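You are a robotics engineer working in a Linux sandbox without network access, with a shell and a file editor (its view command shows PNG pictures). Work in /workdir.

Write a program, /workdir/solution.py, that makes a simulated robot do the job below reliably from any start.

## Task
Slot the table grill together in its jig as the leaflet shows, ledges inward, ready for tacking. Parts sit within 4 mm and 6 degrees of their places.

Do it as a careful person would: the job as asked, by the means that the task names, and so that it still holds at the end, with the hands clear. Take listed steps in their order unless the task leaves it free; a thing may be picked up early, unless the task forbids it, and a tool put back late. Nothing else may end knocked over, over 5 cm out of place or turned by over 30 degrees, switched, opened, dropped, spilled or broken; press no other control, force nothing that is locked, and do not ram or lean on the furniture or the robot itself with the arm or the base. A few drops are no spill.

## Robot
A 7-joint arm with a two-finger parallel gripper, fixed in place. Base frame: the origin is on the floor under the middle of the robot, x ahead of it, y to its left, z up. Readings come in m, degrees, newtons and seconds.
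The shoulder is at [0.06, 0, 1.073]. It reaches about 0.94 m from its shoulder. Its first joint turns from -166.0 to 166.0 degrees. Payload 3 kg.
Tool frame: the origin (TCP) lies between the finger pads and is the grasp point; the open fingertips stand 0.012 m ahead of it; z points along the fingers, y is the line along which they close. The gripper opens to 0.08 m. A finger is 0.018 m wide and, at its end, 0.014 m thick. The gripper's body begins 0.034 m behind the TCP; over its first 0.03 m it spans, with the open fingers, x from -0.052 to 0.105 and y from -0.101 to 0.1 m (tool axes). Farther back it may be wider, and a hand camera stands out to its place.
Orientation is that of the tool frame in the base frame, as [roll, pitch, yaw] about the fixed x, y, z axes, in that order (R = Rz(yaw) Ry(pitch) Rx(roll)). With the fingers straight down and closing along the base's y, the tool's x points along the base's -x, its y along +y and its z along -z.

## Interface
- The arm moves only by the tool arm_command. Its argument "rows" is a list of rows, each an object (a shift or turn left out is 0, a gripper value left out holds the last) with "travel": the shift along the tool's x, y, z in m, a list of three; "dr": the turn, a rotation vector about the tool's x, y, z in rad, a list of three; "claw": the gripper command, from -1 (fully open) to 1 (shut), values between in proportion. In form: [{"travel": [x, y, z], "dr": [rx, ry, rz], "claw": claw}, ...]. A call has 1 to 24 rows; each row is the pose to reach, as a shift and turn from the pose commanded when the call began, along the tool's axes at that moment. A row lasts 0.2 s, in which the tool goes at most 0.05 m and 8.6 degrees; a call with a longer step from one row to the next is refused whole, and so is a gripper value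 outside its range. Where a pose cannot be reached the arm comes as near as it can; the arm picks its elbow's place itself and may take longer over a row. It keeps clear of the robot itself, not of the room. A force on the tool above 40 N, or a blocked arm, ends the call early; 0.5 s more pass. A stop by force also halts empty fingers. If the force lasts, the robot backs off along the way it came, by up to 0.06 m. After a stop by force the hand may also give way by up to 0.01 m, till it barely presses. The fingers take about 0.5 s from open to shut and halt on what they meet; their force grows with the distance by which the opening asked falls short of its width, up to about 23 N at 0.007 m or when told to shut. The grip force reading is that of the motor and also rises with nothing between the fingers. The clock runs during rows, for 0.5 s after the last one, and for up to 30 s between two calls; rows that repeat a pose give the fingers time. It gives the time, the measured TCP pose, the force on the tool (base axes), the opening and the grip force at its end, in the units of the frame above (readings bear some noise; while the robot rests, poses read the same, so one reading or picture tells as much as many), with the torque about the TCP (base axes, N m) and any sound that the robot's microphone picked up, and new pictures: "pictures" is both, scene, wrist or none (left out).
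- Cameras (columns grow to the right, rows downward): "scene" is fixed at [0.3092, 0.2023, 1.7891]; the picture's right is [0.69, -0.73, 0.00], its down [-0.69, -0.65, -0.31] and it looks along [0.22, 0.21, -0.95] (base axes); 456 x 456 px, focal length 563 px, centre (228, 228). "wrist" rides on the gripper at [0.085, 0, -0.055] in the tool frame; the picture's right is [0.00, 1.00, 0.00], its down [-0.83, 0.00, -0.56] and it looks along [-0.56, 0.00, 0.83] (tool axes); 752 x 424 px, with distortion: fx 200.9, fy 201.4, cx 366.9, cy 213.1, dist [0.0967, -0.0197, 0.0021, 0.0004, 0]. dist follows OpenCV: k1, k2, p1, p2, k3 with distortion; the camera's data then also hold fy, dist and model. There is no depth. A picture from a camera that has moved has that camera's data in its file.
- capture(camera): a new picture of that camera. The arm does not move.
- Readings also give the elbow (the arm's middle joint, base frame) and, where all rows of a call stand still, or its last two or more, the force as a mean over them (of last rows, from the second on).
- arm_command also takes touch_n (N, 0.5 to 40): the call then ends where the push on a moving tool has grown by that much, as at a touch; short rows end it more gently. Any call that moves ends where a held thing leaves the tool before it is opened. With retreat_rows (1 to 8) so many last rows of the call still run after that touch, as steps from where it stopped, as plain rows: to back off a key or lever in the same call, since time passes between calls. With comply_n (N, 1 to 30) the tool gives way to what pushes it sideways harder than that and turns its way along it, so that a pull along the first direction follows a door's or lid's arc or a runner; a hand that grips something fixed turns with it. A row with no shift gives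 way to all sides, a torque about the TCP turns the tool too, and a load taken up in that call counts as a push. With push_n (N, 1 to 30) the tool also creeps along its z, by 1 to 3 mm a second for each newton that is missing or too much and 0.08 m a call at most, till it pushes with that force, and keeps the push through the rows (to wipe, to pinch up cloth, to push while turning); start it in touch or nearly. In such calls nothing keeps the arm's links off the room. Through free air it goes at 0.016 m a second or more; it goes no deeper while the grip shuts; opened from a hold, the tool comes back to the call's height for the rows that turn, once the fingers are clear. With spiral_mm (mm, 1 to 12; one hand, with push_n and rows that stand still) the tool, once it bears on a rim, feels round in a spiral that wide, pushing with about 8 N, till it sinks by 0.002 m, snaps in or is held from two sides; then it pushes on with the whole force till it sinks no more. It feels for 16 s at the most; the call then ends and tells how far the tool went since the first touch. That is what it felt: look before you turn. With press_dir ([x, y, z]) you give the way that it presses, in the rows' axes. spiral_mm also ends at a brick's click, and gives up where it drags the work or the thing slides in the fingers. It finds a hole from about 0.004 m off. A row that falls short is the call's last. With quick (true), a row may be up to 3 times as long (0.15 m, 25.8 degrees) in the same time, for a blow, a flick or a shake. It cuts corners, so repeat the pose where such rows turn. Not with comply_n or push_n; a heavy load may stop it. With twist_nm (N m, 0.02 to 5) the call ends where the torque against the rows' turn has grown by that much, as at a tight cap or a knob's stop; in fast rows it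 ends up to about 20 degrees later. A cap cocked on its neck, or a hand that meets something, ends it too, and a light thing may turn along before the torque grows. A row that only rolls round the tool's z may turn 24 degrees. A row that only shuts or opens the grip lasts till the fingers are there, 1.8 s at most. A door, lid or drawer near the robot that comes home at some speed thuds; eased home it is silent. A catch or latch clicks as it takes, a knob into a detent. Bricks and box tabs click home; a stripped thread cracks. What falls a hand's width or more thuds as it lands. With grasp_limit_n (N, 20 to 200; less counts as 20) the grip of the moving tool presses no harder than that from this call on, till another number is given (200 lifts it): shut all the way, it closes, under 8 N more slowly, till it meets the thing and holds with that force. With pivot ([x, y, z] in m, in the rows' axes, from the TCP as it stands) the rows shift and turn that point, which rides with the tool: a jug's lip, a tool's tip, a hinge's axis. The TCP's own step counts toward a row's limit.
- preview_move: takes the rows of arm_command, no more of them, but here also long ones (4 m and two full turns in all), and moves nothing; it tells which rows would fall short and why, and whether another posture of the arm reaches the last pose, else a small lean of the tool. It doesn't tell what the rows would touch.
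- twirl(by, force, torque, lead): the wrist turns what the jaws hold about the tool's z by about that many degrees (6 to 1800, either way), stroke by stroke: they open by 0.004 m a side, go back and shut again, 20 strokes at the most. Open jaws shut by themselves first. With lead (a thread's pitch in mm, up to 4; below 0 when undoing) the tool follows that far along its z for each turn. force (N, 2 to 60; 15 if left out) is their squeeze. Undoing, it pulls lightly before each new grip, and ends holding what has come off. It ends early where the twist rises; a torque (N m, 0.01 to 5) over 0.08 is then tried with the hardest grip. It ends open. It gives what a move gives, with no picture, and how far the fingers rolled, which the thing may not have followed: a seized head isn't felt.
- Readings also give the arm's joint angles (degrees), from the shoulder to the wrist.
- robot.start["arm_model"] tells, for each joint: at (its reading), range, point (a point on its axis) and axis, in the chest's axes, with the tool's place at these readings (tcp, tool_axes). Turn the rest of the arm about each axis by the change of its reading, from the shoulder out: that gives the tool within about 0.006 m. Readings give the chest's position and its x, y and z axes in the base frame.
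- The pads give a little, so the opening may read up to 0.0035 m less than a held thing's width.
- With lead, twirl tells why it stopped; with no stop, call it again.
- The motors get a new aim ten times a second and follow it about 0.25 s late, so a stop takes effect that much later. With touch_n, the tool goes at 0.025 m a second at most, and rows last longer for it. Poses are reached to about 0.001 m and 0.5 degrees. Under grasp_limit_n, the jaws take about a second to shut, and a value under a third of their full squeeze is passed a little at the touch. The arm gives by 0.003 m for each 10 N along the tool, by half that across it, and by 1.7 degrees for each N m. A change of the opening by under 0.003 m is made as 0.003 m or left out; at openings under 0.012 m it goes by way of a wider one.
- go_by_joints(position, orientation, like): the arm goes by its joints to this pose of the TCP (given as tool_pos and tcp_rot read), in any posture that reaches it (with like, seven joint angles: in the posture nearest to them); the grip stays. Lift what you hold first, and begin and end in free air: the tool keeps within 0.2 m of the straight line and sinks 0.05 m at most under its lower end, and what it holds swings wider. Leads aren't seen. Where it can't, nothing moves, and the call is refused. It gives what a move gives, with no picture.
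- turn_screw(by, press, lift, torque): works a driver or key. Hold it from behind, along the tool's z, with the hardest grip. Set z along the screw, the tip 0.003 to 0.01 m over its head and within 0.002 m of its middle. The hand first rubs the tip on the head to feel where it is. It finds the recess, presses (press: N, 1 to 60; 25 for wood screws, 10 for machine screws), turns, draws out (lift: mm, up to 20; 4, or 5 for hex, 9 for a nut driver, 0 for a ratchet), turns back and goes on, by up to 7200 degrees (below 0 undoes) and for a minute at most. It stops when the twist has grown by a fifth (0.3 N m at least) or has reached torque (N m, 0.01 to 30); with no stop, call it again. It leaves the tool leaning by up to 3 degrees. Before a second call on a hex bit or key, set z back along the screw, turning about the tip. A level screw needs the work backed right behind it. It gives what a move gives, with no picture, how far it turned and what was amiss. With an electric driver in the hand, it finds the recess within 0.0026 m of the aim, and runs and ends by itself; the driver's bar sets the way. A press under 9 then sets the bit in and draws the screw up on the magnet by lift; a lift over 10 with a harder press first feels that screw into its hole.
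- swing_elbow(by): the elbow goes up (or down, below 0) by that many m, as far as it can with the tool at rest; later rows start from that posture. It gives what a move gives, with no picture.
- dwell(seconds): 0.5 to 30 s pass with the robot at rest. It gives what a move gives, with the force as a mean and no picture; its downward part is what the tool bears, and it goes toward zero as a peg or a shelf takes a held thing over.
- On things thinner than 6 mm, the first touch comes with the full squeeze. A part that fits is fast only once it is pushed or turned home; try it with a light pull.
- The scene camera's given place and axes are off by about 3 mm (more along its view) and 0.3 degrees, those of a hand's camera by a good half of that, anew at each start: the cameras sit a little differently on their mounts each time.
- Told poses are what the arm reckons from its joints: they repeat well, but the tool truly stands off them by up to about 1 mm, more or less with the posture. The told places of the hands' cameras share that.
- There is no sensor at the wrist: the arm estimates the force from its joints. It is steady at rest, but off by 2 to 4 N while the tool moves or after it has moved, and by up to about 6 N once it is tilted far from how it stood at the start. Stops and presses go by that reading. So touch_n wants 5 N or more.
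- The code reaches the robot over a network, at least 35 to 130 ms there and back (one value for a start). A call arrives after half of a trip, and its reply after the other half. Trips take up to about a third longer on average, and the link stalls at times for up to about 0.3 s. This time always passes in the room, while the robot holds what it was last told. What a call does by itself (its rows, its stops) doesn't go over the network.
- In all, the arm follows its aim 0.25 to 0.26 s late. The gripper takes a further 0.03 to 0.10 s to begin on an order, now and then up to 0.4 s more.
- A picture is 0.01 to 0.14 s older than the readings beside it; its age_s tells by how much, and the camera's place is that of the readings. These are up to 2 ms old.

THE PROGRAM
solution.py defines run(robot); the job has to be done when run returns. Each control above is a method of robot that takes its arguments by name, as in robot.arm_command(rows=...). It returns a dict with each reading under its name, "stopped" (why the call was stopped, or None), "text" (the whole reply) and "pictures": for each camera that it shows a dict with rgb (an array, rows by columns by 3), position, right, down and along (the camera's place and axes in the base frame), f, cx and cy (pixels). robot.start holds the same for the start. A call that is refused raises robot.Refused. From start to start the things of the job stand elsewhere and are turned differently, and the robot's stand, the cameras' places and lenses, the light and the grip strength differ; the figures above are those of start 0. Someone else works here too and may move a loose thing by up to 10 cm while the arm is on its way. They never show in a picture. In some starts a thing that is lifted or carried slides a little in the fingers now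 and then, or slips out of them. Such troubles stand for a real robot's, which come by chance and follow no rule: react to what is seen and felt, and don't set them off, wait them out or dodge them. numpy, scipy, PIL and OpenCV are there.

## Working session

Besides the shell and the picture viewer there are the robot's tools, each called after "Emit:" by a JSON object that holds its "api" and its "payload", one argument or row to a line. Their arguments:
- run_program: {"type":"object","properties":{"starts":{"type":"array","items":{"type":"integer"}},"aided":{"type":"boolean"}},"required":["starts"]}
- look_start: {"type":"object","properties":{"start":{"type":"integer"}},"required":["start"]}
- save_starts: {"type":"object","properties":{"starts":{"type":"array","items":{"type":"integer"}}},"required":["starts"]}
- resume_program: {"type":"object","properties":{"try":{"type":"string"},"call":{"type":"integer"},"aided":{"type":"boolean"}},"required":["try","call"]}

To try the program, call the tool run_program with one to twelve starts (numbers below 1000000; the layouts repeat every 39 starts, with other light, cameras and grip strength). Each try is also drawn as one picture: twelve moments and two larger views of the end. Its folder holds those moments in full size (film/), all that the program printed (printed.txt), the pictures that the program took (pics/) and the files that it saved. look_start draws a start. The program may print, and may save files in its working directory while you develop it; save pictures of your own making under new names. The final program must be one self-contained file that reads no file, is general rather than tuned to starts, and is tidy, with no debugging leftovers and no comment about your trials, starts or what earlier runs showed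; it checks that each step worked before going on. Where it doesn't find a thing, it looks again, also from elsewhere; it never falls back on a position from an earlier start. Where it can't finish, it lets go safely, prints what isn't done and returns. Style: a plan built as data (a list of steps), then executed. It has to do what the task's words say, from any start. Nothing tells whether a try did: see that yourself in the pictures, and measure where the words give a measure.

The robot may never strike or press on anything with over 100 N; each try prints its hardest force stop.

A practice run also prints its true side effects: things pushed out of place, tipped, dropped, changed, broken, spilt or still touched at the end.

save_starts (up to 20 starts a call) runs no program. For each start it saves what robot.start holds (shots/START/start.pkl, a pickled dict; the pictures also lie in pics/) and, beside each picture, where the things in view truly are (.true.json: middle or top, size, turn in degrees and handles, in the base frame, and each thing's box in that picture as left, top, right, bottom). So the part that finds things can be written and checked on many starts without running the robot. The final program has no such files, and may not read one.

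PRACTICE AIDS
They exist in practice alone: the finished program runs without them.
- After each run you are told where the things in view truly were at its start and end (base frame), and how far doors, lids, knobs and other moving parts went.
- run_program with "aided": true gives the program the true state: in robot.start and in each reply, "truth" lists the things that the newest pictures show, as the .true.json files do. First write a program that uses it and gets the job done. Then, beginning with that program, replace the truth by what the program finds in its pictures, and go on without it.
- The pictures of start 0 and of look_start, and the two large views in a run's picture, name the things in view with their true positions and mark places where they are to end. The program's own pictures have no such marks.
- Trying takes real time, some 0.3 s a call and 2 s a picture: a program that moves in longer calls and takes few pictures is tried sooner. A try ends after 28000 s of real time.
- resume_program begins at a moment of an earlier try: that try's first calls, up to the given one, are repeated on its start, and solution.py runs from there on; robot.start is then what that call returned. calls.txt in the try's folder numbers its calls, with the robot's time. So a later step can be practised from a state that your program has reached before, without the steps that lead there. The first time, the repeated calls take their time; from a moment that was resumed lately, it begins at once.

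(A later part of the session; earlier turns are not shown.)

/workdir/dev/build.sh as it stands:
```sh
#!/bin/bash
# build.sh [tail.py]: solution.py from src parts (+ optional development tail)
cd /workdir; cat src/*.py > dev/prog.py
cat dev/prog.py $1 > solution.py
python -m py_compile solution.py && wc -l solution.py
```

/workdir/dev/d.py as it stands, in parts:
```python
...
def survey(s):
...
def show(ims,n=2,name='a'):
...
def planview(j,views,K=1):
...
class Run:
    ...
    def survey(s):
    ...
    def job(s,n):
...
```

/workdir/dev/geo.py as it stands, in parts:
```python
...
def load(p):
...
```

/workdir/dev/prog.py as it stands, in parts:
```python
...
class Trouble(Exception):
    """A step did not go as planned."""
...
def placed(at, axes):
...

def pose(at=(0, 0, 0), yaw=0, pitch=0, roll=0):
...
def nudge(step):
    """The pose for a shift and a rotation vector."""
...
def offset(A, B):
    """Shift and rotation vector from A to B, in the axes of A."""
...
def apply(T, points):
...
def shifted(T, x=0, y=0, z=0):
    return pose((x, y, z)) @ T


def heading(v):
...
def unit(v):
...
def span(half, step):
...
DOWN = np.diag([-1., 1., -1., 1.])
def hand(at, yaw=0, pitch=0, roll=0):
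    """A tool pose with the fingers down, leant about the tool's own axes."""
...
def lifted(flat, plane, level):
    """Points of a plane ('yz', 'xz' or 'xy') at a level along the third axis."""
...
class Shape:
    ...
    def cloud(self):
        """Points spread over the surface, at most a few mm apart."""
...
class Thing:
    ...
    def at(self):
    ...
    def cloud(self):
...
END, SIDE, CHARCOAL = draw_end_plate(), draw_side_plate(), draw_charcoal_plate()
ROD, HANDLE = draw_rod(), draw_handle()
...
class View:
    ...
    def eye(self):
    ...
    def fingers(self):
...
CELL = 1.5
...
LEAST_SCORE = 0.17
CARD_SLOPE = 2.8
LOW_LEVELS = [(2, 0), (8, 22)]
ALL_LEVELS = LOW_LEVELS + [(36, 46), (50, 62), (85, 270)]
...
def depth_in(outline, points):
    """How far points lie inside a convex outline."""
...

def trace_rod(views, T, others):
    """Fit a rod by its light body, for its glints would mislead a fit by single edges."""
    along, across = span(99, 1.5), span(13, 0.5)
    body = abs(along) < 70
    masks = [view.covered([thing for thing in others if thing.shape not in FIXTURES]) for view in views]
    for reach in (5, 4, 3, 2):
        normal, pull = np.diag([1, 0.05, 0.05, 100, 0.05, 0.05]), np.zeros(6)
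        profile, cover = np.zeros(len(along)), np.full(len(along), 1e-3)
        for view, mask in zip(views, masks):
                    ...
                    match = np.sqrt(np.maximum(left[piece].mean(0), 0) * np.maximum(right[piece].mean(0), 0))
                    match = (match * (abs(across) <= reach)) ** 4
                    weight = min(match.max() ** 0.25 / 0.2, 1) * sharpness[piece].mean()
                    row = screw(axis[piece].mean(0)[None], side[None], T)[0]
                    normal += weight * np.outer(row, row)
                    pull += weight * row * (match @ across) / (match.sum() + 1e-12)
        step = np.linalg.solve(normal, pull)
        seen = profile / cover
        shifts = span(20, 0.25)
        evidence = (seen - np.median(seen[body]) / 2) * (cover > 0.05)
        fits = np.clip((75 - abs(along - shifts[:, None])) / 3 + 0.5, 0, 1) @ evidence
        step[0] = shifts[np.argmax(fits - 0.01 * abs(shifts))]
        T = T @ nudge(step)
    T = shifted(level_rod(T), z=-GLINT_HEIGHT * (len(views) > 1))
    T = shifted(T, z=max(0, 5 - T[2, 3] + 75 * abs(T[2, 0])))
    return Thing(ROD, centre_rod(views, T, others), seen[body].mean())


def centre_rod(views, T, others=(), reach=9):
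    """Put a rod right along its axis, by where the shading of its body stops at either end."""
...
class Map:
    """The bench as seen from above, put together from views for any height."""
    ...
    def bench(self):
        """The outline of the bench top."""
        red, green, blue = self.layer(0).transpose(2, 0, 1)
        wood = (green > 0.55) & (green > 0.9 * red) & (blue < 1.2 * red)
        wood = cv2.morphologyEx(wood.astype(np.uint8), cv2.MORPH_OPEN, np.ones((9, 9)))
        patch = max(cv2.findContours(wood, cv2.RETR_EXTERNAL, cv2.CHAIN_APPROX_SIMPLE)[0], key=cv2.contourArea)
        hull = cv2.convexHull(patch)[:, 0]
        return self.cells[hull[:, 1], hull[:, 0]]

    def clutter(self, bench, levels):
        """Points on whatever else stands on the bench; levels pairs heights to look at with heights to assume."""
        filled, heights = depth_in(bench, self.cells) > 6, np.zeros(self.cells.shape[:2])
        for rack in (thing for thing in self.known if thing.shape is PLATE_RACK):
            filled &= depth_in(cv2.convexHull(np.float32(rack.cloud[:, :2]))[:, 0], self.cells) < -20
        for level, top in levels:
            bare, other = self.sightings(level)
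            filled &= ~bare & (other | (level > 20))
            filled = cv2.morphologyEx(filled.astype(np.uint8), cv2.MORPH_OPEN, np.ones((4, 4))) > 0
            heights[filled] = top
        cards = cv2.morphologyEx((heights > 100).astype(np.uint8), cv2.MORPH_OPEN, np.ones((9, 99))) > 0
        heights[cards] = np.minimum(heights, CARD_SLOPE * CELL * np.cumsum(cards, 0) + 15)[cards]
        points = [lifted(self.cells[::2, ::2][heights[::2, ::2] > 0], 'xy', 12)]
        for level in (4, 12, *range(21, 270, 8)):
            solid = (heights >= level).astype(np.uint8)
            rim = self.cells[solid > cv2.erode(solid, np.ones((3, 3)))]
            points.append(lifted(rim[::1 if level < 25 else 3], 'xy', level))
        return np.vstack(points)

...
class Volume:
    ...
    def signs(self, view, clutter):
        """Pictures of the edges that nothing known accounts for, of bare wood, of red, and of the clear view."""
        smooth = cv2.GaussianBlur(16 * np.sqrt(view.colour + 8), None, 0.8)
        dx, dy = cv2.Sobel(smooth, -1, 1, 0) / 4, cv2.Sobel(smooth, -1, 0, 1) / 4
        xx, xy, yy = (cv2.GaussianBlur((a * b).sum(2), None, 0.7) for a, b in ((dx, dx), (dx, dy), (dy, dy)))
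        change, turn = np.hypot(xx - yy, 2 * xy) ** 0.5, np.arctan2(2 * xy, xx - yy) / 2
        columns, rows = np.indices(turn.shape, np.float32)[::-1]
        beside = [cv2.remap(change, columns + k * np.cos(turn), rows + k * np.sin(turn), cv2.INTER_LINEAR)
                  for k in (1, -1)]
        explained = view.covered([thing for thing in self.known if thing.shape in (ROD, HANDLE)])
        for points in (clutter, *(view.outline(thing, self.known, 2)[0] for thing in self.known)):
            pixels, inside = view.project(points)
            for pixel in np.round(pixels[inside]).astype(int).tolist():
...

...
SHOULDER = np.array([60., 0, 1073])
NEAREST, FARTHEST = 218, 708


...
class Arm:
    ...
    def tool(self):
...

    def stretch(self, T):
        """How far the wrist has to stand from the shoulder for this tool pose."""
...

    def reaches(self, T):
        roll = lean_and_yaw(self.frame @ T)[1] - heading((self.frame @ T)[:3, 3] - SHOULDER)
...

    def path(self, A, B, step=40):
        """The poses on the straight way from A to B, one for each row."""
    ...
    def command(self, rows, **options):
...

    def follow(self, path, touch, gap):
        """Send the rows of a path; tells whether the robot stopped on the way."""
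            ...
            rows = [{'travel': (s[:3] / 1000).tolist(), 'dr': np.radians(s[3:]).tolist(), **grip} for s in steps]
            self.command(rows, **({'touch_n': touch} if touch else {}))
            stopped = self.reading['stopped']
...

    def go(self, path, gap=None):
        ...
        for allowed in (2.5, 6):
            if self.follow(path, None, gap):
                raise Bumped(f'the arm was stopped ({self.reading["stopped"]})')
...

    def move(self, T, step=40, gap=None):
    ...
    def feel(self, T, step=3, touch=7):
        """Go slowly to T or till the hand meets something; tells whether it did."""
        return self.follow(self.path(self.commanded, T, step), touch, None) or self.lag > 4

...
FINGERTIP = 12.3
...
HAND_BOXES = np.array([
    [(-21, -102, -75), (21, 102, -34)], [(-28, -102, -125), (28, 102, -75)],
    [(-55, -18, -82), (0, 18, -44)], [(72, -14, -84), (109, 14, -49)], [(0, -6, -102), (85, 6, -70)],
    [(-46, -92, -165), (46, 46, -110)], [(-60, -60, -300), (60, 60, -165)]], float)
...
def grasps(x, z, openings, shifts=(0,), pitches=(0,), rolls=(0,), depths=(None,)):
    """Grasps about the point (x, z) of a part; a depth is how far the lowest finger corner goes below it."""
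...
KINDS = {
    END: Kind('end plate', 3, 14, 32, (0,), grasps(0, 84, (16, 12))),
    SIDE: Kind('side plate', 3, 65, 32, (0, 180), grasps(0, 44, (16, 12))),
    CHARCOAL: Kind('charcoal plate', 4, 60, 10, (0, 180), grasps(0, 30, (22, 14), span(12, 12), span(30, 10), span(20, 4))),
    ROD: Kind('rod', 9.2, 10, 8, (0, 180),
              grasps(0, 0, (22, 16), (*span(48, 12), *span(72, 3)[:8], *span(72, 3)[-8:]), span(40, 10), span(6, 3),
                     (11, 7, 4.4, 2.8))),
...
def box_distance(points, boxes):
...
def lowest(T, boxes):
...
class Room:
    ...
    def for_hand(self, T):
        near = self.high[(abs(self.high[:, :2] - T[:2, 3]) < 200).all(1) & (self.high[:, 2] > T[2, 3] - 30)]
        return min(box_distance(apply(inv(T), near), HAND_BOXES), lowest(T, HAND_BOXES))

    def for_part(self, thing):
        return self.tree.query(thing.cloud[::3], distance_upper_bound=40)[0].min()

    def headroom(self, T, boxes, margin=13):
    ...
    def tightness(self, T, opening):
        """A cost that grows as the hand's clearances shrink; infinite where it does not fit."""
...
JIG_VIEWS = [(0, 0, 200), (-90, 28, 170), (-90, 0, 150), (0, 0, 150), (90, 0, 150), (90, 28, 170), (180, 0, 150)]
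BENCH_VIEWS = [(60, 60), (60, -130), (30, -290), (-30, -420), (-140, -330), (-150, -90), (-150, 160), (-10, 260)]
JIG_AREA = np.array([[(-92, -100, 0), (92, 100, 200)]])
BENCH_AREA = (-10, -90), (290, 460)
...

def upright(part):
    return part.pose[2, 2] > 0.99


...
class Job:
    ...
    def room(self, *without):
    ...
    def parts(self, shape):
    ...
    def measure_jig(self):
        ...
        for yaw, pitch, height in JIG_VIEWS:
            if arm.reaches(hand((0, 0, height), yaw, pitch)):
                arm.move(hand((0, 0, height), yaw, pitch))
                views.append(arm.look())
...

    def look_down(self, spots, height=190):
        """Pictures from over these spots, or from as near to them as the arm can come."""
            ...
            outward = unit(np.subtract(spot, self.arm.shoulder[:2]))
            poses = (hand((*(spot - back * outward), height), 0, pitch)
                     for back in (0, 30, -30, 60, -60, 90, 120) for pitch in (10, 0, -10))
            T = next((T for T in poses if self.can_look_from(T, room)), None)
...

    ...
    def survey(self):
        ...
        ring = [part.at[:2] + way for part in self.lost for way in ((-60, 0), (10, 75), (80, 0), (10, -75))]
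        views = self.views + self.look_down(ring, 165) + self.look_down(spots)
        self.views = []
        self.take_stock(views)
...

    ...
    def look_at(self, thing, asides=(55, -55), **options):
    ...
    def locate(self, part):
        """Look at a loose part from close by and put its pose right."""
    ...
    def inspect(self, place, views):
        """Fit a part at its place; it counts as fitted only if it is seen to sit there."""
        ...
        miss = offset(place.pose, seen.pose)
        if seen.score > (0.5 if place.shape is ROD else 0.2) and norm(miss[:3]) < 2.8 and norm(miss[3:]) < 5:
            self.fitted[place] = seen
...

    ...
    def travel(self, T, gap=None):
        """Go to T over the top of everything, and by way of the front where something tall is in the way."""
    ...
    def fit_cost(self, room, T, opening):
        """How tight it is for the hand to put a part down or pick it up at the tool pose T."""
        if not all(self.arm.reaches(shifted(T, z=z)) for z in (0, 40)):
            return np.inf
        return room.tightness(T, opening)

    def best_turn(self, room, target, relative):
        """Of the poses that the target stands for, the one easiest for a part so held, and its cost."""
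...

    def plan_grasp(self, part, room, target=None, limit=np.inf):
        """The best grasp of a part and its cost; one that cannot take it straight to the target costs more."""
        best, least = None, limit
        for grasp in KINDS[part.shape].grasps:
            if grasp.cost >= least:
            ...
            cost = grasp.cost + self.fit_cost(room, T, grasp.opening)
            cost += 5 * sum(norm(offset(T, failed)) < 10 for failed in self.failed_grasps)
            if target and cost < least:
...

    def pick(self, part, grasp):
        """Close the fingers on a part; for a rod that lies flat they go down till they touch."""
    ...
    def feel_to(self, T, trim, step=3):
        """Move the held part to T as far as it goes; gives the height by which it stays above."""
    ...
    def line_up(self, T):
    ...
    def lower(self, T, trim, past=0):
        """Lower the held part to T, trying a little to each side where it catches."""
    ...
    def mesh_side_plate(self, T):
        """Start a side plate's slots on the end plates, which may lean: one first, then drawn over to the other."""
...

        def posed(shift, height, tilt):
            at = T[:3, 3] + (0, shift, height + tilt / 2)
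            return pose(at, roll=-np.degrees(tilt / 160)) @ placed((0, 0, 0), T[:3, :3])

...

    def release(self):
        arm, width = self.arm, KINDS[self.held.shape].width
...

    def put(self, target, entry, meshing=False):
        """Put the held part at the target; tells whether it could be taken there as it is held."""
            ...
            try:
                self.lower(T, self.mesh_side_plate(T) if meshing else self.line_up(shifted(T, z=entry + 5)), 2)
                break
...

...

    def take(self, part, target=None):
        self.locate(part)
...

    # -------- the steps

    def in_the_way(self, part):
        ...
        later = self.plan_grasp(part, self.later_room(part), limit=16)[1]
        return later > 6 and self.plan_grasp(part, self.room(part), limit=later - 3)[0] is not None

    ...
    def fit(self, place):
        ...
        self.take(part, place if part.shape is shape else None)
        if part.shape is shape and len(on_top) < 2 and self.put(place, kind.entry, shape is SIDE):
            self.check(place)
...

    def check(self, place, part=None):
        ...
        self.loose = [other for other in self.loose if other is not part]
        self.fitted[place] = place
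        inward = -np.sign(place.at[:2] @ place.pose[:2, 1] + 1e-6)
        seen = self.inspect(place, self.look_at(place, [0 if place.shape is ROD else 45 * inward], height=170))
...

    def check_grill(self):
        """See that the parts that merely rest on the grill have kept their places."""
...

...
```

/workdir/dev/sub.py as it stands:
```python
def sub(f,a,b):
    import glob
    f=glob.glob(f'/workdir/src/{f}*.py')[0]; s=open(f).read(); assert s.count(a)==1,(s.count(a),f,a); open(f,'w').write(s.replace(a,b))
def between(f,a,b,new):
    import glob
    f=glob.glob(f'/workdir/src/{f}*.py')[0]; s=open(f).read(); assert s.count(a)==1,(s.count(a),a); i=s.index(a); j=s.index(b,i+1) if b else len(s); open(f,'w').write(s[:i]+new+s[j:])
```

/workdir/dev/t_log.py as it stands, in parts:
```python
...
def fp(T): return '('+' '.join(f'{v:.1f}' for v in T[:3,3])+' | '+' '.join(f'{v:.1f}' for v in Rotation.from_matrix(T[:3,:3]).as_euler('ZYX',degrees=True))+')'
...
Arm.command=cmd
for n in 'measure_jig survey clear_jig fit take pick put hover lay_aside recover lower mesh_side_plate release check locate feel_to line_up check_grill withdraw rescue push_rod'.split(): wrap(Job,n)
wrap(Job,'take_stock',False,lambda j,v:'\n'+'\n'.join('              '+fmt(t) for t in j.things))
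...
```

View /workdir/v/a.png

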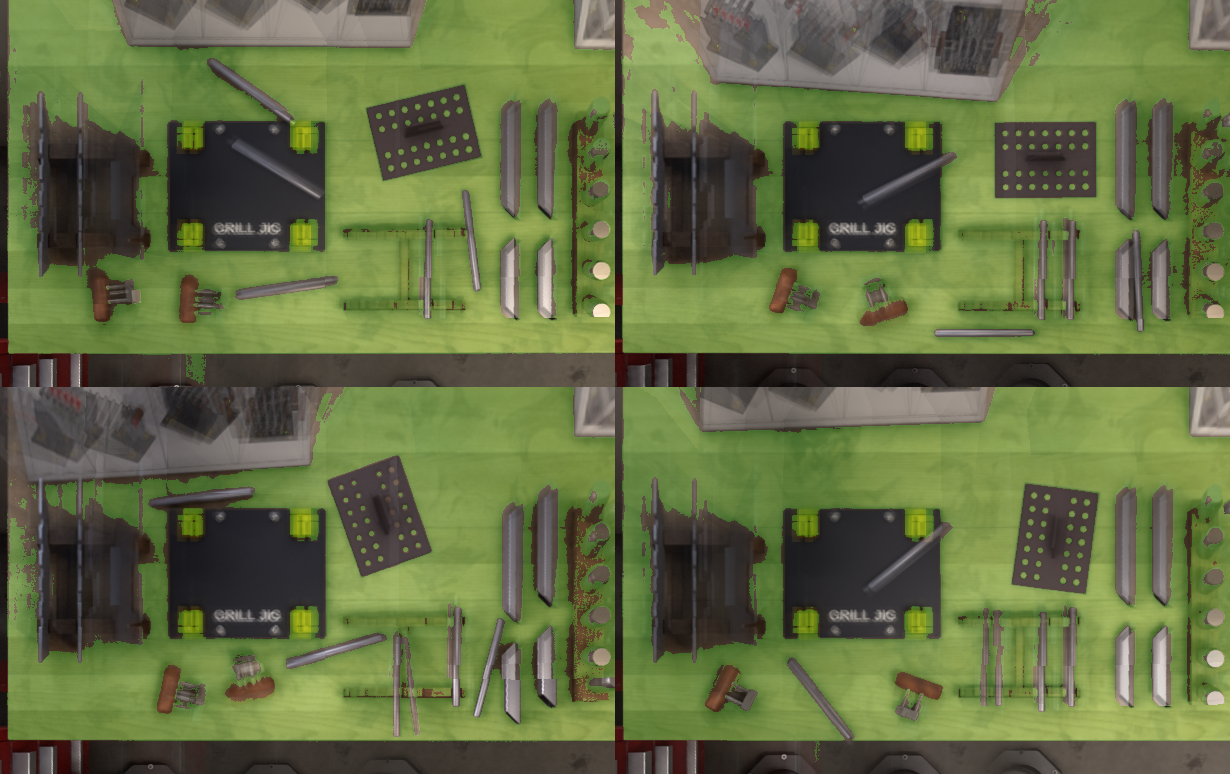

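```bash
cd /workdir/dev; cat > a_.py <<'E'
from d import *
r=Run('018_start8'); j=r.job(39); room=j.room(); print(j.arm.shoulder)
st=pickle.load(open('/workdir/shots/8/start.pkl','rb')); am=st['arm_model']; J=am['joints'] if 'joints' in am else am
print(am.keys() if isinstance(am,dict) else am)
def fk(q):
    T=np.eye(4); pts=[]
    for jt,a in zip(J,q):
        p=np.array(jt['point'])*1000; pts.append(apply(T,p))
        T=T@pose(p)@nudge(np.r_[0,0,0,np.array(jt['axis'])*(a-jt['at'])])@pose(-p)
    pts.append(apply(T,np.array(am['tcp'])*1000))
    return apply(inv(r.frame),np.array(pts)+np.array(st['chest position'])*1000)
for T,q in ((hand((107.3,-262.5,56.4),91.8,-30.1,-13.9),[-12,73,-20,54,-7,32,-105]),(None,[-1,79,-41,53,24,34,60])):
    P=fk(q); print(P)
    el,wr=P[3],P[5]
    for k in np.linspace(0,1,6):
        p=wr+k*(el-wr); d,i=room.tree.query(p); print(k,p,round(d),room.points[i])
E
python a_.py
```

```text
[-664.72  110.88  333.55]
dict_keys(['at', 'range', 'point', 'axis', 'slides', 'tcp', 'tool_axes'])Traceback (most recent call last):
  File "/workdir/dev/a_.py", line 13, in <module>
    P=fk(q); print(P)
  File "/workdir/dev/a_.py", line 8, in fk
    p=np.array(jt['point'])*1000; pts.append(apply(T,p))
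               ~~^^^^^^^^^
TypeError: string indices must be integers, not 'str'
```

```bash
cd /workdir/dev; sed -i "s/J=am\['joints'\] if 'joints' in am else am/J=[dict(at=a,point=p,axis=x) for a,p,x in zip(am['at'],am['point'],am['axis'])]/" a_.py; python a_.py
```

```text
[-664.72  110.88  333.55]
dict_keys(['at', 'range', 'point', 'axis', 'slides', 'tcp', 'tool_axes'])
[[-664.62  110.78  333.75]
 [-664.62  110.78  333.75]
 [-369.17   47.53  426.22]
 [-352.85   15.18  352.07]
 [ -27.65 -146.1   201.95]
 [ -27.65 -146.1   201.95]
 [  81.85 -202.6   138.62]
 [ 106.48 -248.91   53.47]]
0.0 [ -27.65 -146.1   201.95] 105 [ -58.92 -100.31  113.31]
0.2 [ -92.69 -113.84  231.98] 123 [ -61.92 -100.31  113.31]
0.4 [-157.73  -81.59  262.  ] 169 [-78.  -81.5 113. ]
0.6000000000000001 [-222.77  -49.33  292.02] 232 [-78.  -78.5 113. ]
0.8 [-287.81  -17.08  322.05] 302 [-78.  -78.5 113. ]
1.0 [-352.85   15.18  352.07] 369 [-191.23   27.12   20.93]
[[-664.62  110.78  333.75]
 [-664.62  110.78  333.75]
 [-354.52  104.91  394.13]
 [-343.6    50.56  332.99]
 [ -18.26 -124.23  199.22]
 [ -18.26 -124.23  199.22]
 [  85.45 -197.74  144.11]
 [ 110.24 -244.6    59.32]]
0.0 [ -18.26 -124.23  199.22] 96 [-18.19 -81.5  113.  ]
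0.2 [-83.33 -89.27 225.98] 113 [-78.  -81.5 113. ]
0.4 [-148.4   -54.31  252.73] 158 [-78.  -78.5 113. ]
0.6000000000000001 [-213.47  -19.36  279.49] 223 [-78.  -78.5 113. ]
0.8 [-278.54   15.6   306.24] 286 [-78.   78.5 113. ]
1.0 [-343.6    50.56  332.99] 346 [-78.   78.5 113. ]
```

```bash
cd /workdir/dev; cat > a_.py <<'E'
from sub import *
# bench outline
between('30','''        wood = cv2.morphologyEx(wood.astype''','''    def clutter(''','''        (near, far), (right, left) = (np.flatnonzero(count > count.max() / 4)[[0, -1]]
                                      for count in (wood.sum(1), wood.sum(0)))
        return self.cells[[near, near, far, far], [right, left, left, right]]

''')
sub('30','''        """The outline of the bench top."""''','''        """The corners of the bench top, to which the jig is bolted square."""''')
between('30','''            filled = cv2.morphologyEx(filled.astype''','''        points = [lifted(self.cells[::2''','''            cores = cv2.morphologyEx(filled.astype(np.uint8), cv2.MORPH_OPEN, np.ones((5, 5)))
            filled &= cv2.dilate(cores, np.ones((5, 5) if level < 20 else (1, 1))) > 0
            heights[filled] = top
        for outline in cv2.findContours(np.uint8(heights > 40), cv2.RETR_EXTERNAL, cv2.CHAIN_APPROX_SIMPLE)[0]:
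            if CELL * np.ptp(outline[:, 0, 0]) > CARD_WIDTH:
                card = cv2.fillConvexPoly(np.zeros(heights.shape, np.uint8), cv2.convexHull(outline), 1) > 0
                heights[card] = CARD_SLOPE * CELL * np.cumsum(card, 0)[card] + 15
''')
sub('30','CARD_SLOPE = 2.8','CARD_SLOPE, CARD_WIDTH = 2.8, 250')
sub('30','def trace_rod(views, T, others):','def trace_rod(views, T, others, slack=20):')
sub('30','shifts = span(20, 0.25)','shifts = span(slack, 0.25)')
sub('30','centre_rod(views, T, others), seen','centre_rod(views, T, others, 9 if slack else 6), seen')
sub('60','if thing.shape in (ROD, HANDLE)])\n        else:','if thing.shape in (ROD, HANDLE)], 0)\n        else:')
sub('60','norm(miss[:3]) < 2.8 and','norm(miss[:3]) < 3.2 and')
# wrist
between('40','    def stretch(','    def reaches(','''    def wrist(self, T):
        """Where the wrist's middle stands for this tool pose."""
        flange = T[:3, 3] - 207 * T[:3, 2] - self.shoulder
        return self.shoulder + flange - 88 * unit(flange - flange @ T[:3, 2] * T[:3, 2])

    def stretch(self, T):
        return norm(self.wrist(T) - self.shoulder)

    def forearm(self, T):
        """The middles of balls that enclose the wrist and the end of the forearm."""
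        inward = unit(self.shoulder - self.wrist(T))
        across = unit(np.cross(inward, T[:3, 2]))
        return self.wrist(T) + [a * inward + b * across for a in (0, 80) for b in (-80, 0, 80)]

''')
sub('40','NEAREST, FARTHEST = 218, 708','NEAREST, FARTHEST = 218, 708\nFOREARM_RADIUS = 68')
sub('60','''        return room.tightness(T, opening)
''','''        cost = room.tightness(T, opening)
        return cost if cost == np.inf or room.for_points(self.arm.forearm(T), 99) > FOREARM_RADIUS else np.inf
''')
sub('50','''    def for_part(self, thing):
        return self.tree.query(thing.cloud[::3], distance_upper_bound=40)[0].min()
''','''    def for_points(self, points, most=40):
        return self.tree.query(points, distance_upper_bound=most)[0].min()

    def for_part(self, thing):
        return self.for_points(thing.cloud[::3])
''')
sub('60','''cost += 5 * sum(norm(offset(T, failed)) < 10 for failed in self.failed_grasps)''','''cost += sum(4 * (norm(miss[:3]) < 25) + (norm(miss) < 10) for miss in (offset(T, F) for F in self.failed_grasps))''')
# charcoal entry
sub('60','''def upright(part):''','''def dipped(T, shift, height, tilt=0):
    """The pose T moved to the left, with its left end so much higher and its right end higher still by tilt."""
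    return pose(T[:3, 3] + (0, shift, height + tilt / 2), roll=-np.degrees(tilt / 160)) @ placed((0, 0, 0), T[:3, :3])


def upright(part):''')
between('60','''
        def posed(shift''','''    def release(''','''        trim = self.line_up(dipped(T, left, 70, drop))
        self.lower(dipped(T, left, 24, drop), trim)
        if drop:
            across = right + 0.6 * np.sign(left - right)
            self.feel_to(dipped(T, across, 24, drop), trim, 2)
            self.lower(dipped(T, across, 24), trim)
        self.feel_to(dipped(T, 0, 22), trim, 2)
        self.fitted.update({place: place for place in self.fitted if place.shape is END})
        return trim

    def dip_charcoal_plate(self, T):
        """Bring the charcoal plate in past the rim one end after the other, for the grill may lean a little."""
        trim = self.line_up(dipped(T, -4, 65, 26))
        self.lower(dipped(T, -4, 48, 26), trim)
        self.feel_to(dipped(T, 2.5, 46, 26), trim, 2)
        self.lower(dipped(T, 2.5, 27, 26), trim)
        self.feel_to(dipped(T, 0, 24), trim)
        return trim

''')
sub('60','def put(self, target, entry, meshing=False):','def put(self, target, entry, lead_in=None):')
sub('60','self.mesh_side_plate(T) if meshing else','lead_in(T) if lead_in else')
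sub('60','''        if part.shape is shape and len(on_top) < 2 and self.put(place, kind.entry, shape is SIDE):''','''        lead_in = {SIDE: self.mesh_side_plate, CHARCOAL: self.dip_charcoal_plate}.get(shape)
        if part.shape is shape and len(on_top) < 2 and self.put(place, kind.entry, lead_in):''')
# check from more sides
between('60','''        self.fitted[place] = place
        inward''','''    def check_grill(''','''        inward, views = -np.sign(place.at[:2] @ place.pose[:2, 1] + 1e-6), []
        for asides in ([0], [25, -25]) if place.shape is ROD else ([45 * inward], [15 * inward, -30 * inward]):
            self.fitted[place] = place
            views += self.look_at(place, asides, height=170)
            seen = self.inspect(place, views)
            if place in self.fitted:
                return True
        self.loose.append(part or seen)
        return False

''')
# shove
between('60','''    def take(self, part''','''    # -------- the steps''','''    def plan_shove(self, rod, room, limit):
        """The cheapest push along a rod's axis to where it is easier to grasp: the tool's first and last pose."""
        best = None
        for end, way in itertools.product((1, -1), (30, 50, 75, 110)):
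            tail = apply(rod.pose, (75 * end, 0, 0))
            ahead, yaw = unit((rod.at - tail) * (1, 1, 0)), heading(rod.at - tail)
            goal = Thing(ROD, shifted(rod.pose, *way * ahead))
            if (room.for_points(2 * rod.at - tail + np.outer(range(4, way, 2), ahead)) < 3
                    or depth_in(self.bench, goal.cloud[:, :2]).min() < 5):
                continue
            grasping = 3 + way / 50 + self.plan_grasp(goal, room, limit=min(limit - 3, 8))[1]
            for turn, aside in itertools.product((0, 90, 180, 270), (0, 3, -3, 6, -6) * (grasping < min(limit, 11))):
                stops = [pose(tail, yaw) @ hand((x - (14.5 if turn % 180 else 9), aside, FINGERTIP - 2), turn)
                         for x in np.linspace(-7, way, 8)]
                cost = grasping + abs(aside) / 6 + max(self.fit_cost(room, T, 0) for T in stops) / 2
                if cost < limit:
                    best, limit = (stops[0], stops[-1]), cost
        return best

    def shove(self, rod, start, goal):
        """Push a rod by its end with the shut fingers."""
        arm = self.arm
        self.travel(shifted(start, z=30), 0)
        trim = arm.trim(shifted(start, z=30))
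        if not arm.feel(shifted(start, *trim), 5, 6) or arm.tool[2, 3] < start[2, 3] + 3:
            arm.feel(shifted(goal, *trim), 5, 10)
        way = (arm.tool - start)[:3, 3] * (1, 1, 0)
        rod.pose = shifted(rod.pose, *way - 7 * unit(way))
        arm.move(shifted(arm.commanded, *(0, 0, 30) - 3 * unit(way)), step=10)

    def take(self, part, target=None):
        for may_shove in (part.shape is ROD, False):
            self.locate(part)
            room = self.room(part)
            grasp, cost = self.plan_grasp(part, room, target)
            stops = may_shove and cost > 7 and self.plan_shove(part, room, self.plan_grasp(part, room)[1])
            if not stops:
                break
            self.shove(part, *stops)
        if grasp is None:
            raise Trouble(f'there is no room to grasp the {KINDS[part.shape].name}')
        self.pick(part, grasp)

''')
E
python a_.py; sed -i "s/withdraw rescue push_rod/withdraw shove dip_charcoal_plate plan_shove/" t_log.py; ./build.sh dev/t_log.py
cat > a_.py <<'E'
from d import *
ims=[]
for s,n in (('018_start22',16),('018_start24',16),('018_start28',16),('018_start7',16),('018_start8',16),('018_start10',16)):
    r=Run(s); j=r.job(n); vs=r.survey(); j.bench=Map(vs,*BENCH_AREA).bench()
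    j.clutter=Map(vs,*BENCH_AREA,j.things,()).clutter(j.bench,ALL_LEVELS); ims.append(planview(j,vs))
    print(s,[round(j.fit_cost(j.room(),hand((60,0,92),90),7),1)])
    for p in j.parts(ROD):
        t=time.time(); room=j.room(p); g,c=j.plan_grasp(p,room); st=j.plan_shove(p,room,c+5) if c>2.5 else None
        print('  ',fp(p.pose),round(c,1),st and [fp(x@DOWN) for x in st],round(time.time()-t,1))
show(ims)
E
rm -f ../v/a.png; python a_.py
```

```text
1993 solution.py
018_start22 [0.0]Traceback (most recent call last):
  File "/workdir/dev/a_.py", line 8, in <module>
    t=time.time(); room=j.room(p); g,c=j.plan_grasp(p,room); st=j.plan_shove(p,room,c+5) if c>2.5 else None
                                                                ~~~~~~~~~~~~^^^^^^^^^^^^
  File "/workdir/dev/prog.py", line 1755, in plan_shove
    for turn, aside in itertools.product((0, 90, 180, 270), (0, 3, -3, 6, -6) * (grasping < min(limit, 11))):
                                                            ~~~~~~~~~~~~~~~~~~^~~~~~~~~~~~~~~~~~~~~~~~~~~~~
TypeError: can't multiply sequence by non-int of type 'numpy.bool'
```

```bash
cd /workdir/dev; cat > b_.py <<'E'
from sub import *
between('60','''            if (room.for_points(2 * rod.at''','''                if cost < limit:''','''            free = room.for_points(2 * rod.at - tail + np.outer(range(4, way, 2), ahead)) > 3
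            on_bench = depth_in(self.bench, goal.cloud[:, :2]).min() > 5
            grasp, grasping = self.plan_grasp(goal, room, limit=min(limit - 3, 8) if free and on_bench else 0)
            for turn, aside in itertools.product((0, 90, 180, 270), (0, 3, -3, 6, -6)) if grasp else ():
                stops = [pose(tail, yaw) @ hand((x - (14.5 if turn % 180 else 9), aside, FINGERTIP - 2), turn)
                         for x in np.linspace(-7, way, 8)]
                cost = 3 + grasping + way / 50 + abs(aside) / 6 + max(self.fit_cost(room, T, 0) for T in stops) / 2
''')
E
python b_.py; ./build.sh dev/t_log.py; rm -f ../v/a.png; python a_.py
```

```text
1992 solution.py
018_start22 [0.0]
   (137.9 -5.5 8.8 | 53.7 2.9 0.0) 5.6 None 1.6
   (-149.8 -58.8 5.0 | 97.8 0.0 0.0) 2.8 None 1.4
   (-124.3 -274.8 19.7 | -0.1 0.0 0.0) 0.6 None 0.1
   (-81.7 -335.9 5.0 | 7.2 -0.0 0.0) 2.9 ['(14.0 -323.8 15.4 | -82.8 0.0 0.0)', '(-22.7 -328.4 15.4 | -82.8 0.0 0.0)'] 3.0
   (24.4 -43.6 12.2 | 58.5 -0.4 0.0) 2.8 None 2.0
018_start24 [0.0]
   (11.4 -67.0 12.6 | 116.8 0.2 0.0) 2.9 ['(-32.2 19.1 22.7 | 26.8 0.0 0.0)', '(-15.4 -13.9 22.7 | 26.8 0.0 0.0)'] 9.7
   (-125.0 -314.2 19.7 | -0.2 -0.0 0.0) 6.8 None 9.3
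   (-125.0 -274.2 19.7 | -0.3 0.1 -0.0) 7.1 None 18.7
   (-141.2 -412.9 5.1 | 1.9 -0.1 0.0) 8.8 None 6.3
   (-219.2 -187.8 23.4 | 90.1 -2.9 -0.0) 11.8 None 37.3
018_start28 [0.0]
   (111.6 66.4 6.3 | 96.9 -0.6 0.0) inf None 87.2
   (-113.5 -131.6 5.1 | 105.6 0.1 0.0) 2.9 None 3.2
   (-124.8 -314.3 19.3 | -0.2 -0.2 0.0) 0.6 None 0.1
   (-166.8 -232.5 18.9 | 2.8 6.9 0.0) 1.3 None 0.1
   (-141.8 -361.8 5.7 | 165.4 0.5 0.0) 8.1 None 4.4
018_start7 [0.0]
   (51.8 -99.6 12.6 | 149.4 0.2 0.0) 4.1 ['(-26.5 -53.3 22.6 | -30.6 0.0 0.0)', '(22.5 -82.3 22.6 | -30.6 0.0 0.0)'] 3.1
   (11.1 -6.4 12.3 | 10.1 -0.3 0.0) 2.8 ['(100.7 9.5 23.0 | 10.1 0.0 0.0)', '(-14.5 -11.0 23.0 | 10.1 0.0 0.0)'] 9.7
   (17.2 -357.6 5.6 | 169.2 -0.5 0.0) 3.2 None 4.9
   (-142.5 -305.7 7.5 | 71.9 -1.9 -0.0) 1.4 None 0.1
   (-100.0 -410.0 8.1 | 0.1 2.4 0.0) 3.2 None 4.5
018_start8 [0.0]
   (-10.1 -91.2 12.4 | 52.7 -0.7 0.0) 2.8 None 2.5
   (4.2 -263.3 6.4 | 84.4 1.0 0.0) 1.1 None 0.1
   (-125.0 -234.1 19.9 | -0.3 0.2 0.0) 0.6 None 0.1
   (-190.9 -61.4 5.6 | 48.7 -0.4 -0.0) 1.1 None 0.1
   (158.1 -26.0 5.8 | 128.1 0.2 0.0) 8.7 None 2.7
018_start10 [0.0]
   (-126.0 -194.0 20.1 | -0.4 0.4 -0.0) 0.2 None 0.1
   (52.3 5.4 16.0 | 50.7 -3.2 0.0) 1.1 None 0.1
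   (-152.8 -370.4 5.2 | 2.9 0.1 -0.0) 8.4 ['(-249.4 -369.3 15.6 | 92.9 0.0 0.0)', '(-167.5 -365.2 15.6 | 92.9 0.0 0.0)'] 6.4
   (-130.8 -332.1 5.3 | -0.6 -0.2 0.0) 3.5 ['(-227.3 -337.1 15.3 | 89.4 0.0 0.0)', '(-190.3 -337.5 15.3 | 89.4 0.0 0.0)'] 2.6
   (-79.7 33.5 17.0 | 118.6 -4.2 0.0) 1.7 None 0.3
```

View /workdir/v/a.png

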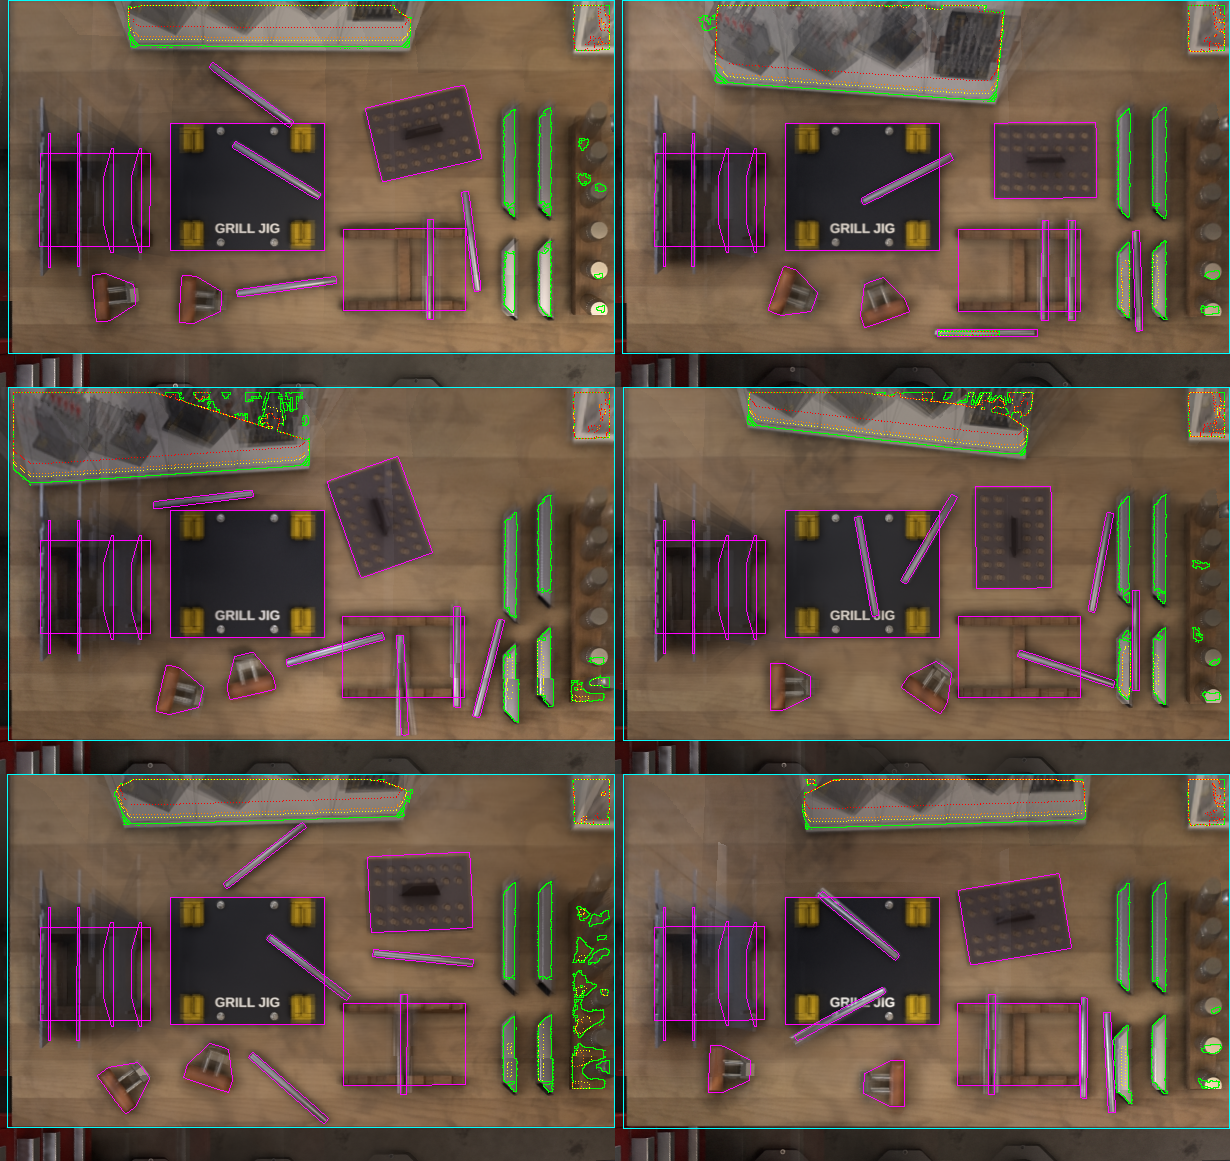

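```bash
cd /workdir/dev; cat > b_.py <<'E'
from sub import *
between('60','''    def plan_shove(''','''    # -------- the steps''','''    def plan_drag(self, rod, room, limit):
        """The cheapest way to draw a rod along its axis to where it is easier to grasp: a tool pose and a shift."""
        best, along = None, unit(rod.pose[:3, 0] * (1, 1, 0))
        holds = sorted(((abs(x) / 60 + abs(aside) / 4 + abs(pitch) / 10,
                         rod.pose @ hand((x, aside, 0), yaw, pitch) @ pose((0, 0, -5 - FINGERTIP)))
                        for x, aside, yaw, pitch in itertools.product(span(60, 30), span(4, 4), (0, 90, 180, 270),
                                                                      span(20, 10))), key=lambda hold: hold[0])
        for way, sign in itertools.product((30, 50, 75, 100, 130), (1, -1)):
            goal = Thing(ROD, shifted(rod.pose, *sign * way * along))
            free = room.for_points(rod.at + np.outer(range(79, 75 + way, 2), sign * along)) > 3
            on_bench = depth_in(self.bench, goal.cloud[:, :2]).min() > 5
            grasp, grasping = self.plan_grasp(goal, room, limit=min(limit - 4, 25) if free and on_bench else 0)
            for cost, T in holds if grasp else ():
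                cost += 3 + grasping + way / 50
                if cost < limit:
                    cost += max(self.fit_cost(room, shifted(T, *sign * k * along), 0) for k in np.linspace(0, way, 6)) / 2
                if cost < limit:
                    best, limit = (T, sign * way * along), cost
        return best

    def drag(self, rod, T, shift):
        """Press on a rod with the shut fingers and draw it along."""
        arm = self.arm
        self.travel(shifted(T, z=20), 0)
        trim = arm.trim(shifted(T, z=20))
        arm.feel(shifted(T, *trim), 3, 6)
        arm.follow(arm.path(arm.commanded, shifted(arm.commanded, *shift), 6), push_n=8)
        arm.aim = arm.told
        arm.move(shifted(arm.commanded, z=30), step=10)
        rod.pose = shifted(rod.pose, *shift)

    def take(self, part, target=None):
        for may_drag in (part.shape is ROD, False):
            self.locate(part)
            room = self.room(part)
            grasp, cost = self.plan_grasp(part, room, target)
            dragging = may_drag and cost > 7 and self.plan_drag(part, room, self.plan_grasp(part, room)[1])
            if not dragging:
                break
            self.drag(part, *dragging)
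        if grasp is None:
            self.surveyed = False
            raise Trouble(f'there is no room to grasp the {KINDS[part.shape].name}')
        self.pick(part, grasp)

''')
sub('40','def follow(self, path, touch, gap):','def follow(self, path, gap=None, **options):')
sub('40',"self.command(rows, **({'touch_n': touch} if touch else {}))","self.command(rows, **options)")
sub('40',"self.follow(path, None, gap)","self.follow(path, gap)")
sub('40',"self.path(self.commanded, T, step), touch, None)","self.path(self.commanded, T, step), touch_n=touch)")
sub('60','''(-150, 160), (-10, 260)]''','''(-150, 160), (-10, 260)]
FRONT_VIEWS = [(-110, 60), (-110, -200)]''')
sub('60','def look_down(self, spots, height=190):','def look_down(self, spots, height=190, yaw=0):')
sub('60','height), 0, pitch)\n                     for back','height), yaw, pitch)\n                     for back')
sub('60','+ self.look_down(spots)\n','+ self.look_down(spots) + self.look_down(FRONT_VIEWS, yaw=135)\n')
sub('60','''        return later > 6 and self.plan_grasp(part, self.room(part), limit=later - 3)[0] is not None''','''        return later >= 16 or later > 6 and self.plan_grasp(part, self.room(part), limit=later - 3)[0] is not None''')
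E
python b_.py; sed -i "s/shove dip_charcoal_plate plan_shove/drag dip_charcoal_plate plan_drag/" t_log.py; ./build.sh dev/t_log.py; cat > a_.py <<'E'
from d import *
for s,n,i,lim in (('018_start28',16,0,np.inf),('018_start7',16,4,12),('018_start24',16,3,14)):
    r=Run(s); j=r.job(n); vs=r.survey(); j.bench=Map(vs,*BENCH_AREA).bench()
    j.clutter=Map(vs,*BENCH_AREA,j.things,()).clutter(j.bench,ALL_LEVELS)
    p=j.parts(ROD)[i]
    t=time.time(); room=j.room(p); st=j.plan_drag(p,room,lim)
    print('  ',fp(p.pose),st and (fp(st[0]@DOWN),st[1]),round(time.time()-t,1))
    if st:
        g,c=j.plan_grasp(Thing(ROD,shifted(p.pose,*st[1])),room); print(fp(g.pose@DOWN),c)
E
python a_.py
```

```text
1996 solution.py
   (111.6 66.4 6.3 | 96.9 -0.6 0.0) ('(109.3 35.8 22.2 | 6.6 -20.0 0.7)', array([  15.52, -129.07,   -0.  ])) 260.8
(-53.1 1.3 11.9 | 0.0 -10.0 -6.0) 19.217133031226442
   (-100.0 -410.0 8.1 | 0.1 2.4 0.0) ('(-99.3 -417.0 25.1 | 89.6 -10.0 2.4)', array([30.  ,  0.03, -0.  ])) 9.7
(1.6 0.0 9.3 | 0.0 10.0 0.0) 1.7944444444444443
   (-141.2 -412.9 5.1 | 1.9 -0.1 0.0) None 11.5
```

```bash
cd /workdir/dev; cat > b_.py <<'E'
from sub import *
sub('50',"(*span(48, 12), *span(72, 3)[:8], *span(72, 3)[-8:])","(*span(72, 12), 66, -66)")
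sub('60',"def plan_grasp(self, part, room, target=None, limit=np.inf):","def plan_grasp(self, part, room, target=None, limit=np.inf, stride=1):")
sub('60',"for grasp in KINDS[part.shape].grasps:","for grasp in KINDS[part.shape].grasps[::stride]:")
sub('60',"self.plan_grasp(goal, room, limit=min(limit - 4, 25) if free and on_bench else 0)","self.plan_grasp(goal, room, None, min(limit - 4, 25) if free and on_bench else 0, 5)")
between('60','''        if not all(self.arm.reaches(shifted''','''    def best_turn''','''        cost = room.tightness(T, opening)
        possible = (cost < np.inf and all(self.arm.reaches(shifted(T, z=z)) for z in (0, 40))
                    and room.for_points(self.arm.forearm(T), 99) > FOREARM_RADIUS)
        return cost if possible else np.inf

''')
sub('50','''        near = self.high[(abs(self.high[:, :2] - T[:2, 3]) < 200).all(1) & (self.high[:, 2] > T[2, 3] - 30)]
        return min(box_distance(apply(inv(T), near), HAND_BOXES), lowest(T, HAND_BOXES))''','''        near = (self.high - T[:3, 3]) @ T[:3, :3]
        near = near[(near[:, 2] < -10) & (abs(near[:, 0] - 25) < 110) & (abs(near[:, 1]) < 125)]
        return min(box_distance(near, HAND_BOXES), lowest(T, HAND_BOXES), 22)''')
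sub('10','''    return pose((x, y, z)) @ T''','''    return placed(T[:3, 3] + (x, y, z), T[:3, :3])''')
E
python b_.py; ./build.sh dev/t_log.py; python a_.py
```

```text
1997 solution.py
   (111.6 66.4 6.3 | 96.9 -0.6 0.0) None 16.5
   (-100.0 -410.0 8.1 | 0.1 2.4 0.0) ('(-99.3 -417.0 25.1 | 89.6 -10.0 2.4)', array([50.  ,  0.04, -0.  ])) 3.4
(-10.8 0.0 6.7 | 0.0 10.0 0.0) 1.5211111111111113
   (-141.2 -412.9 5.1 | 1.9 -0.1 0.0) None 4.8
```

```bash
cd /workdir/dev; cat > b_.py <<'E'
from d import *
r=Run('018_start28'); j=r.job(16); vs=r.survey(); j.bench=Map(vs,*BENCH_AREA).bench()
j.clutter=Map(vs,*BENCH_AREA,j.things,()).clutter(j.bench,ALL_LEVELS)
p=j.parts(ROD)[0]; room=j.room(p); al=unit(p.pose[:3,0]*(1,1,0)); print(j.arm.shoulder)
for way in (75,100,130,160):
    goal=Thing(ROD,shifted(p.pose,*-way*al)); t=time.time()
    ok=[(g.cost+j.fit_cost(room,goal.pose@g.pose,g.opening),g) for g in KINDS[ROD].grasps]; ok=sorted([o for o in ok if o[0]<np.inf],key=lambda o:o[0])
    print(way,room.for_points(p.at+np.outer(range(79,75+way,2),-al)),len(ok),[(round(c,1),fp(g.pose@DOWN)) for c,g in ok[:2]],round(time.time()-t))
E
python b_.py
```

```text
[-615.02  110.51  333.54]
75 26.11920206386671 0 [] 8
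100 15.83769411479304 0 [] 8
130 3.3142717436230336 0 [] 8
160 3.3142717436230336 8 [(np.float64(13.5), '(-36.0 0.6 10.8 | 180.0 0.0 3.0)'), (np.float64(15.4), '(-63.8 0.6 12.2 | 180.0 -10.0 3.0)')] 8
```

```bash
cd /workdir/dev; cat > b_.py <<'E'
from sub import *
sub('60',"else 0, 5)","else 0, 3)")
sub('60',"(30, 50, 75, 100, 130)","(30, 50, 80, 120, 160)")
E
python b_.py; ./build.sh dev/t_log.py; python a_.py
```

```text
1997 solution.py
   (111.6 66.4 6.3 | 96.9 -0.6 0.0) ('(109.3 35.8 22.2 | 6.6 -20.0 0.7)', array([  19.1 , -158.86,   -0.  ])) 30.5
(-36.0 0.6 10.8 | 180.0 0.0 3.0) 13.482329309244431
   (-100.0 -410.0 8.1 | 0.1 2.4 0.0) ('(-99.3 -417.0 25.1 | 89.6 -10.0 2.4)', array([50.  ,  0.04, -0.  ])) 5.6
(-10.8 0.0 6.7 | 0.0 10.0 0.0) 1.5211111111111113
   (-141.2 -412.9 5.1 | 1.9 -0.1 0.0) None 5.9
```

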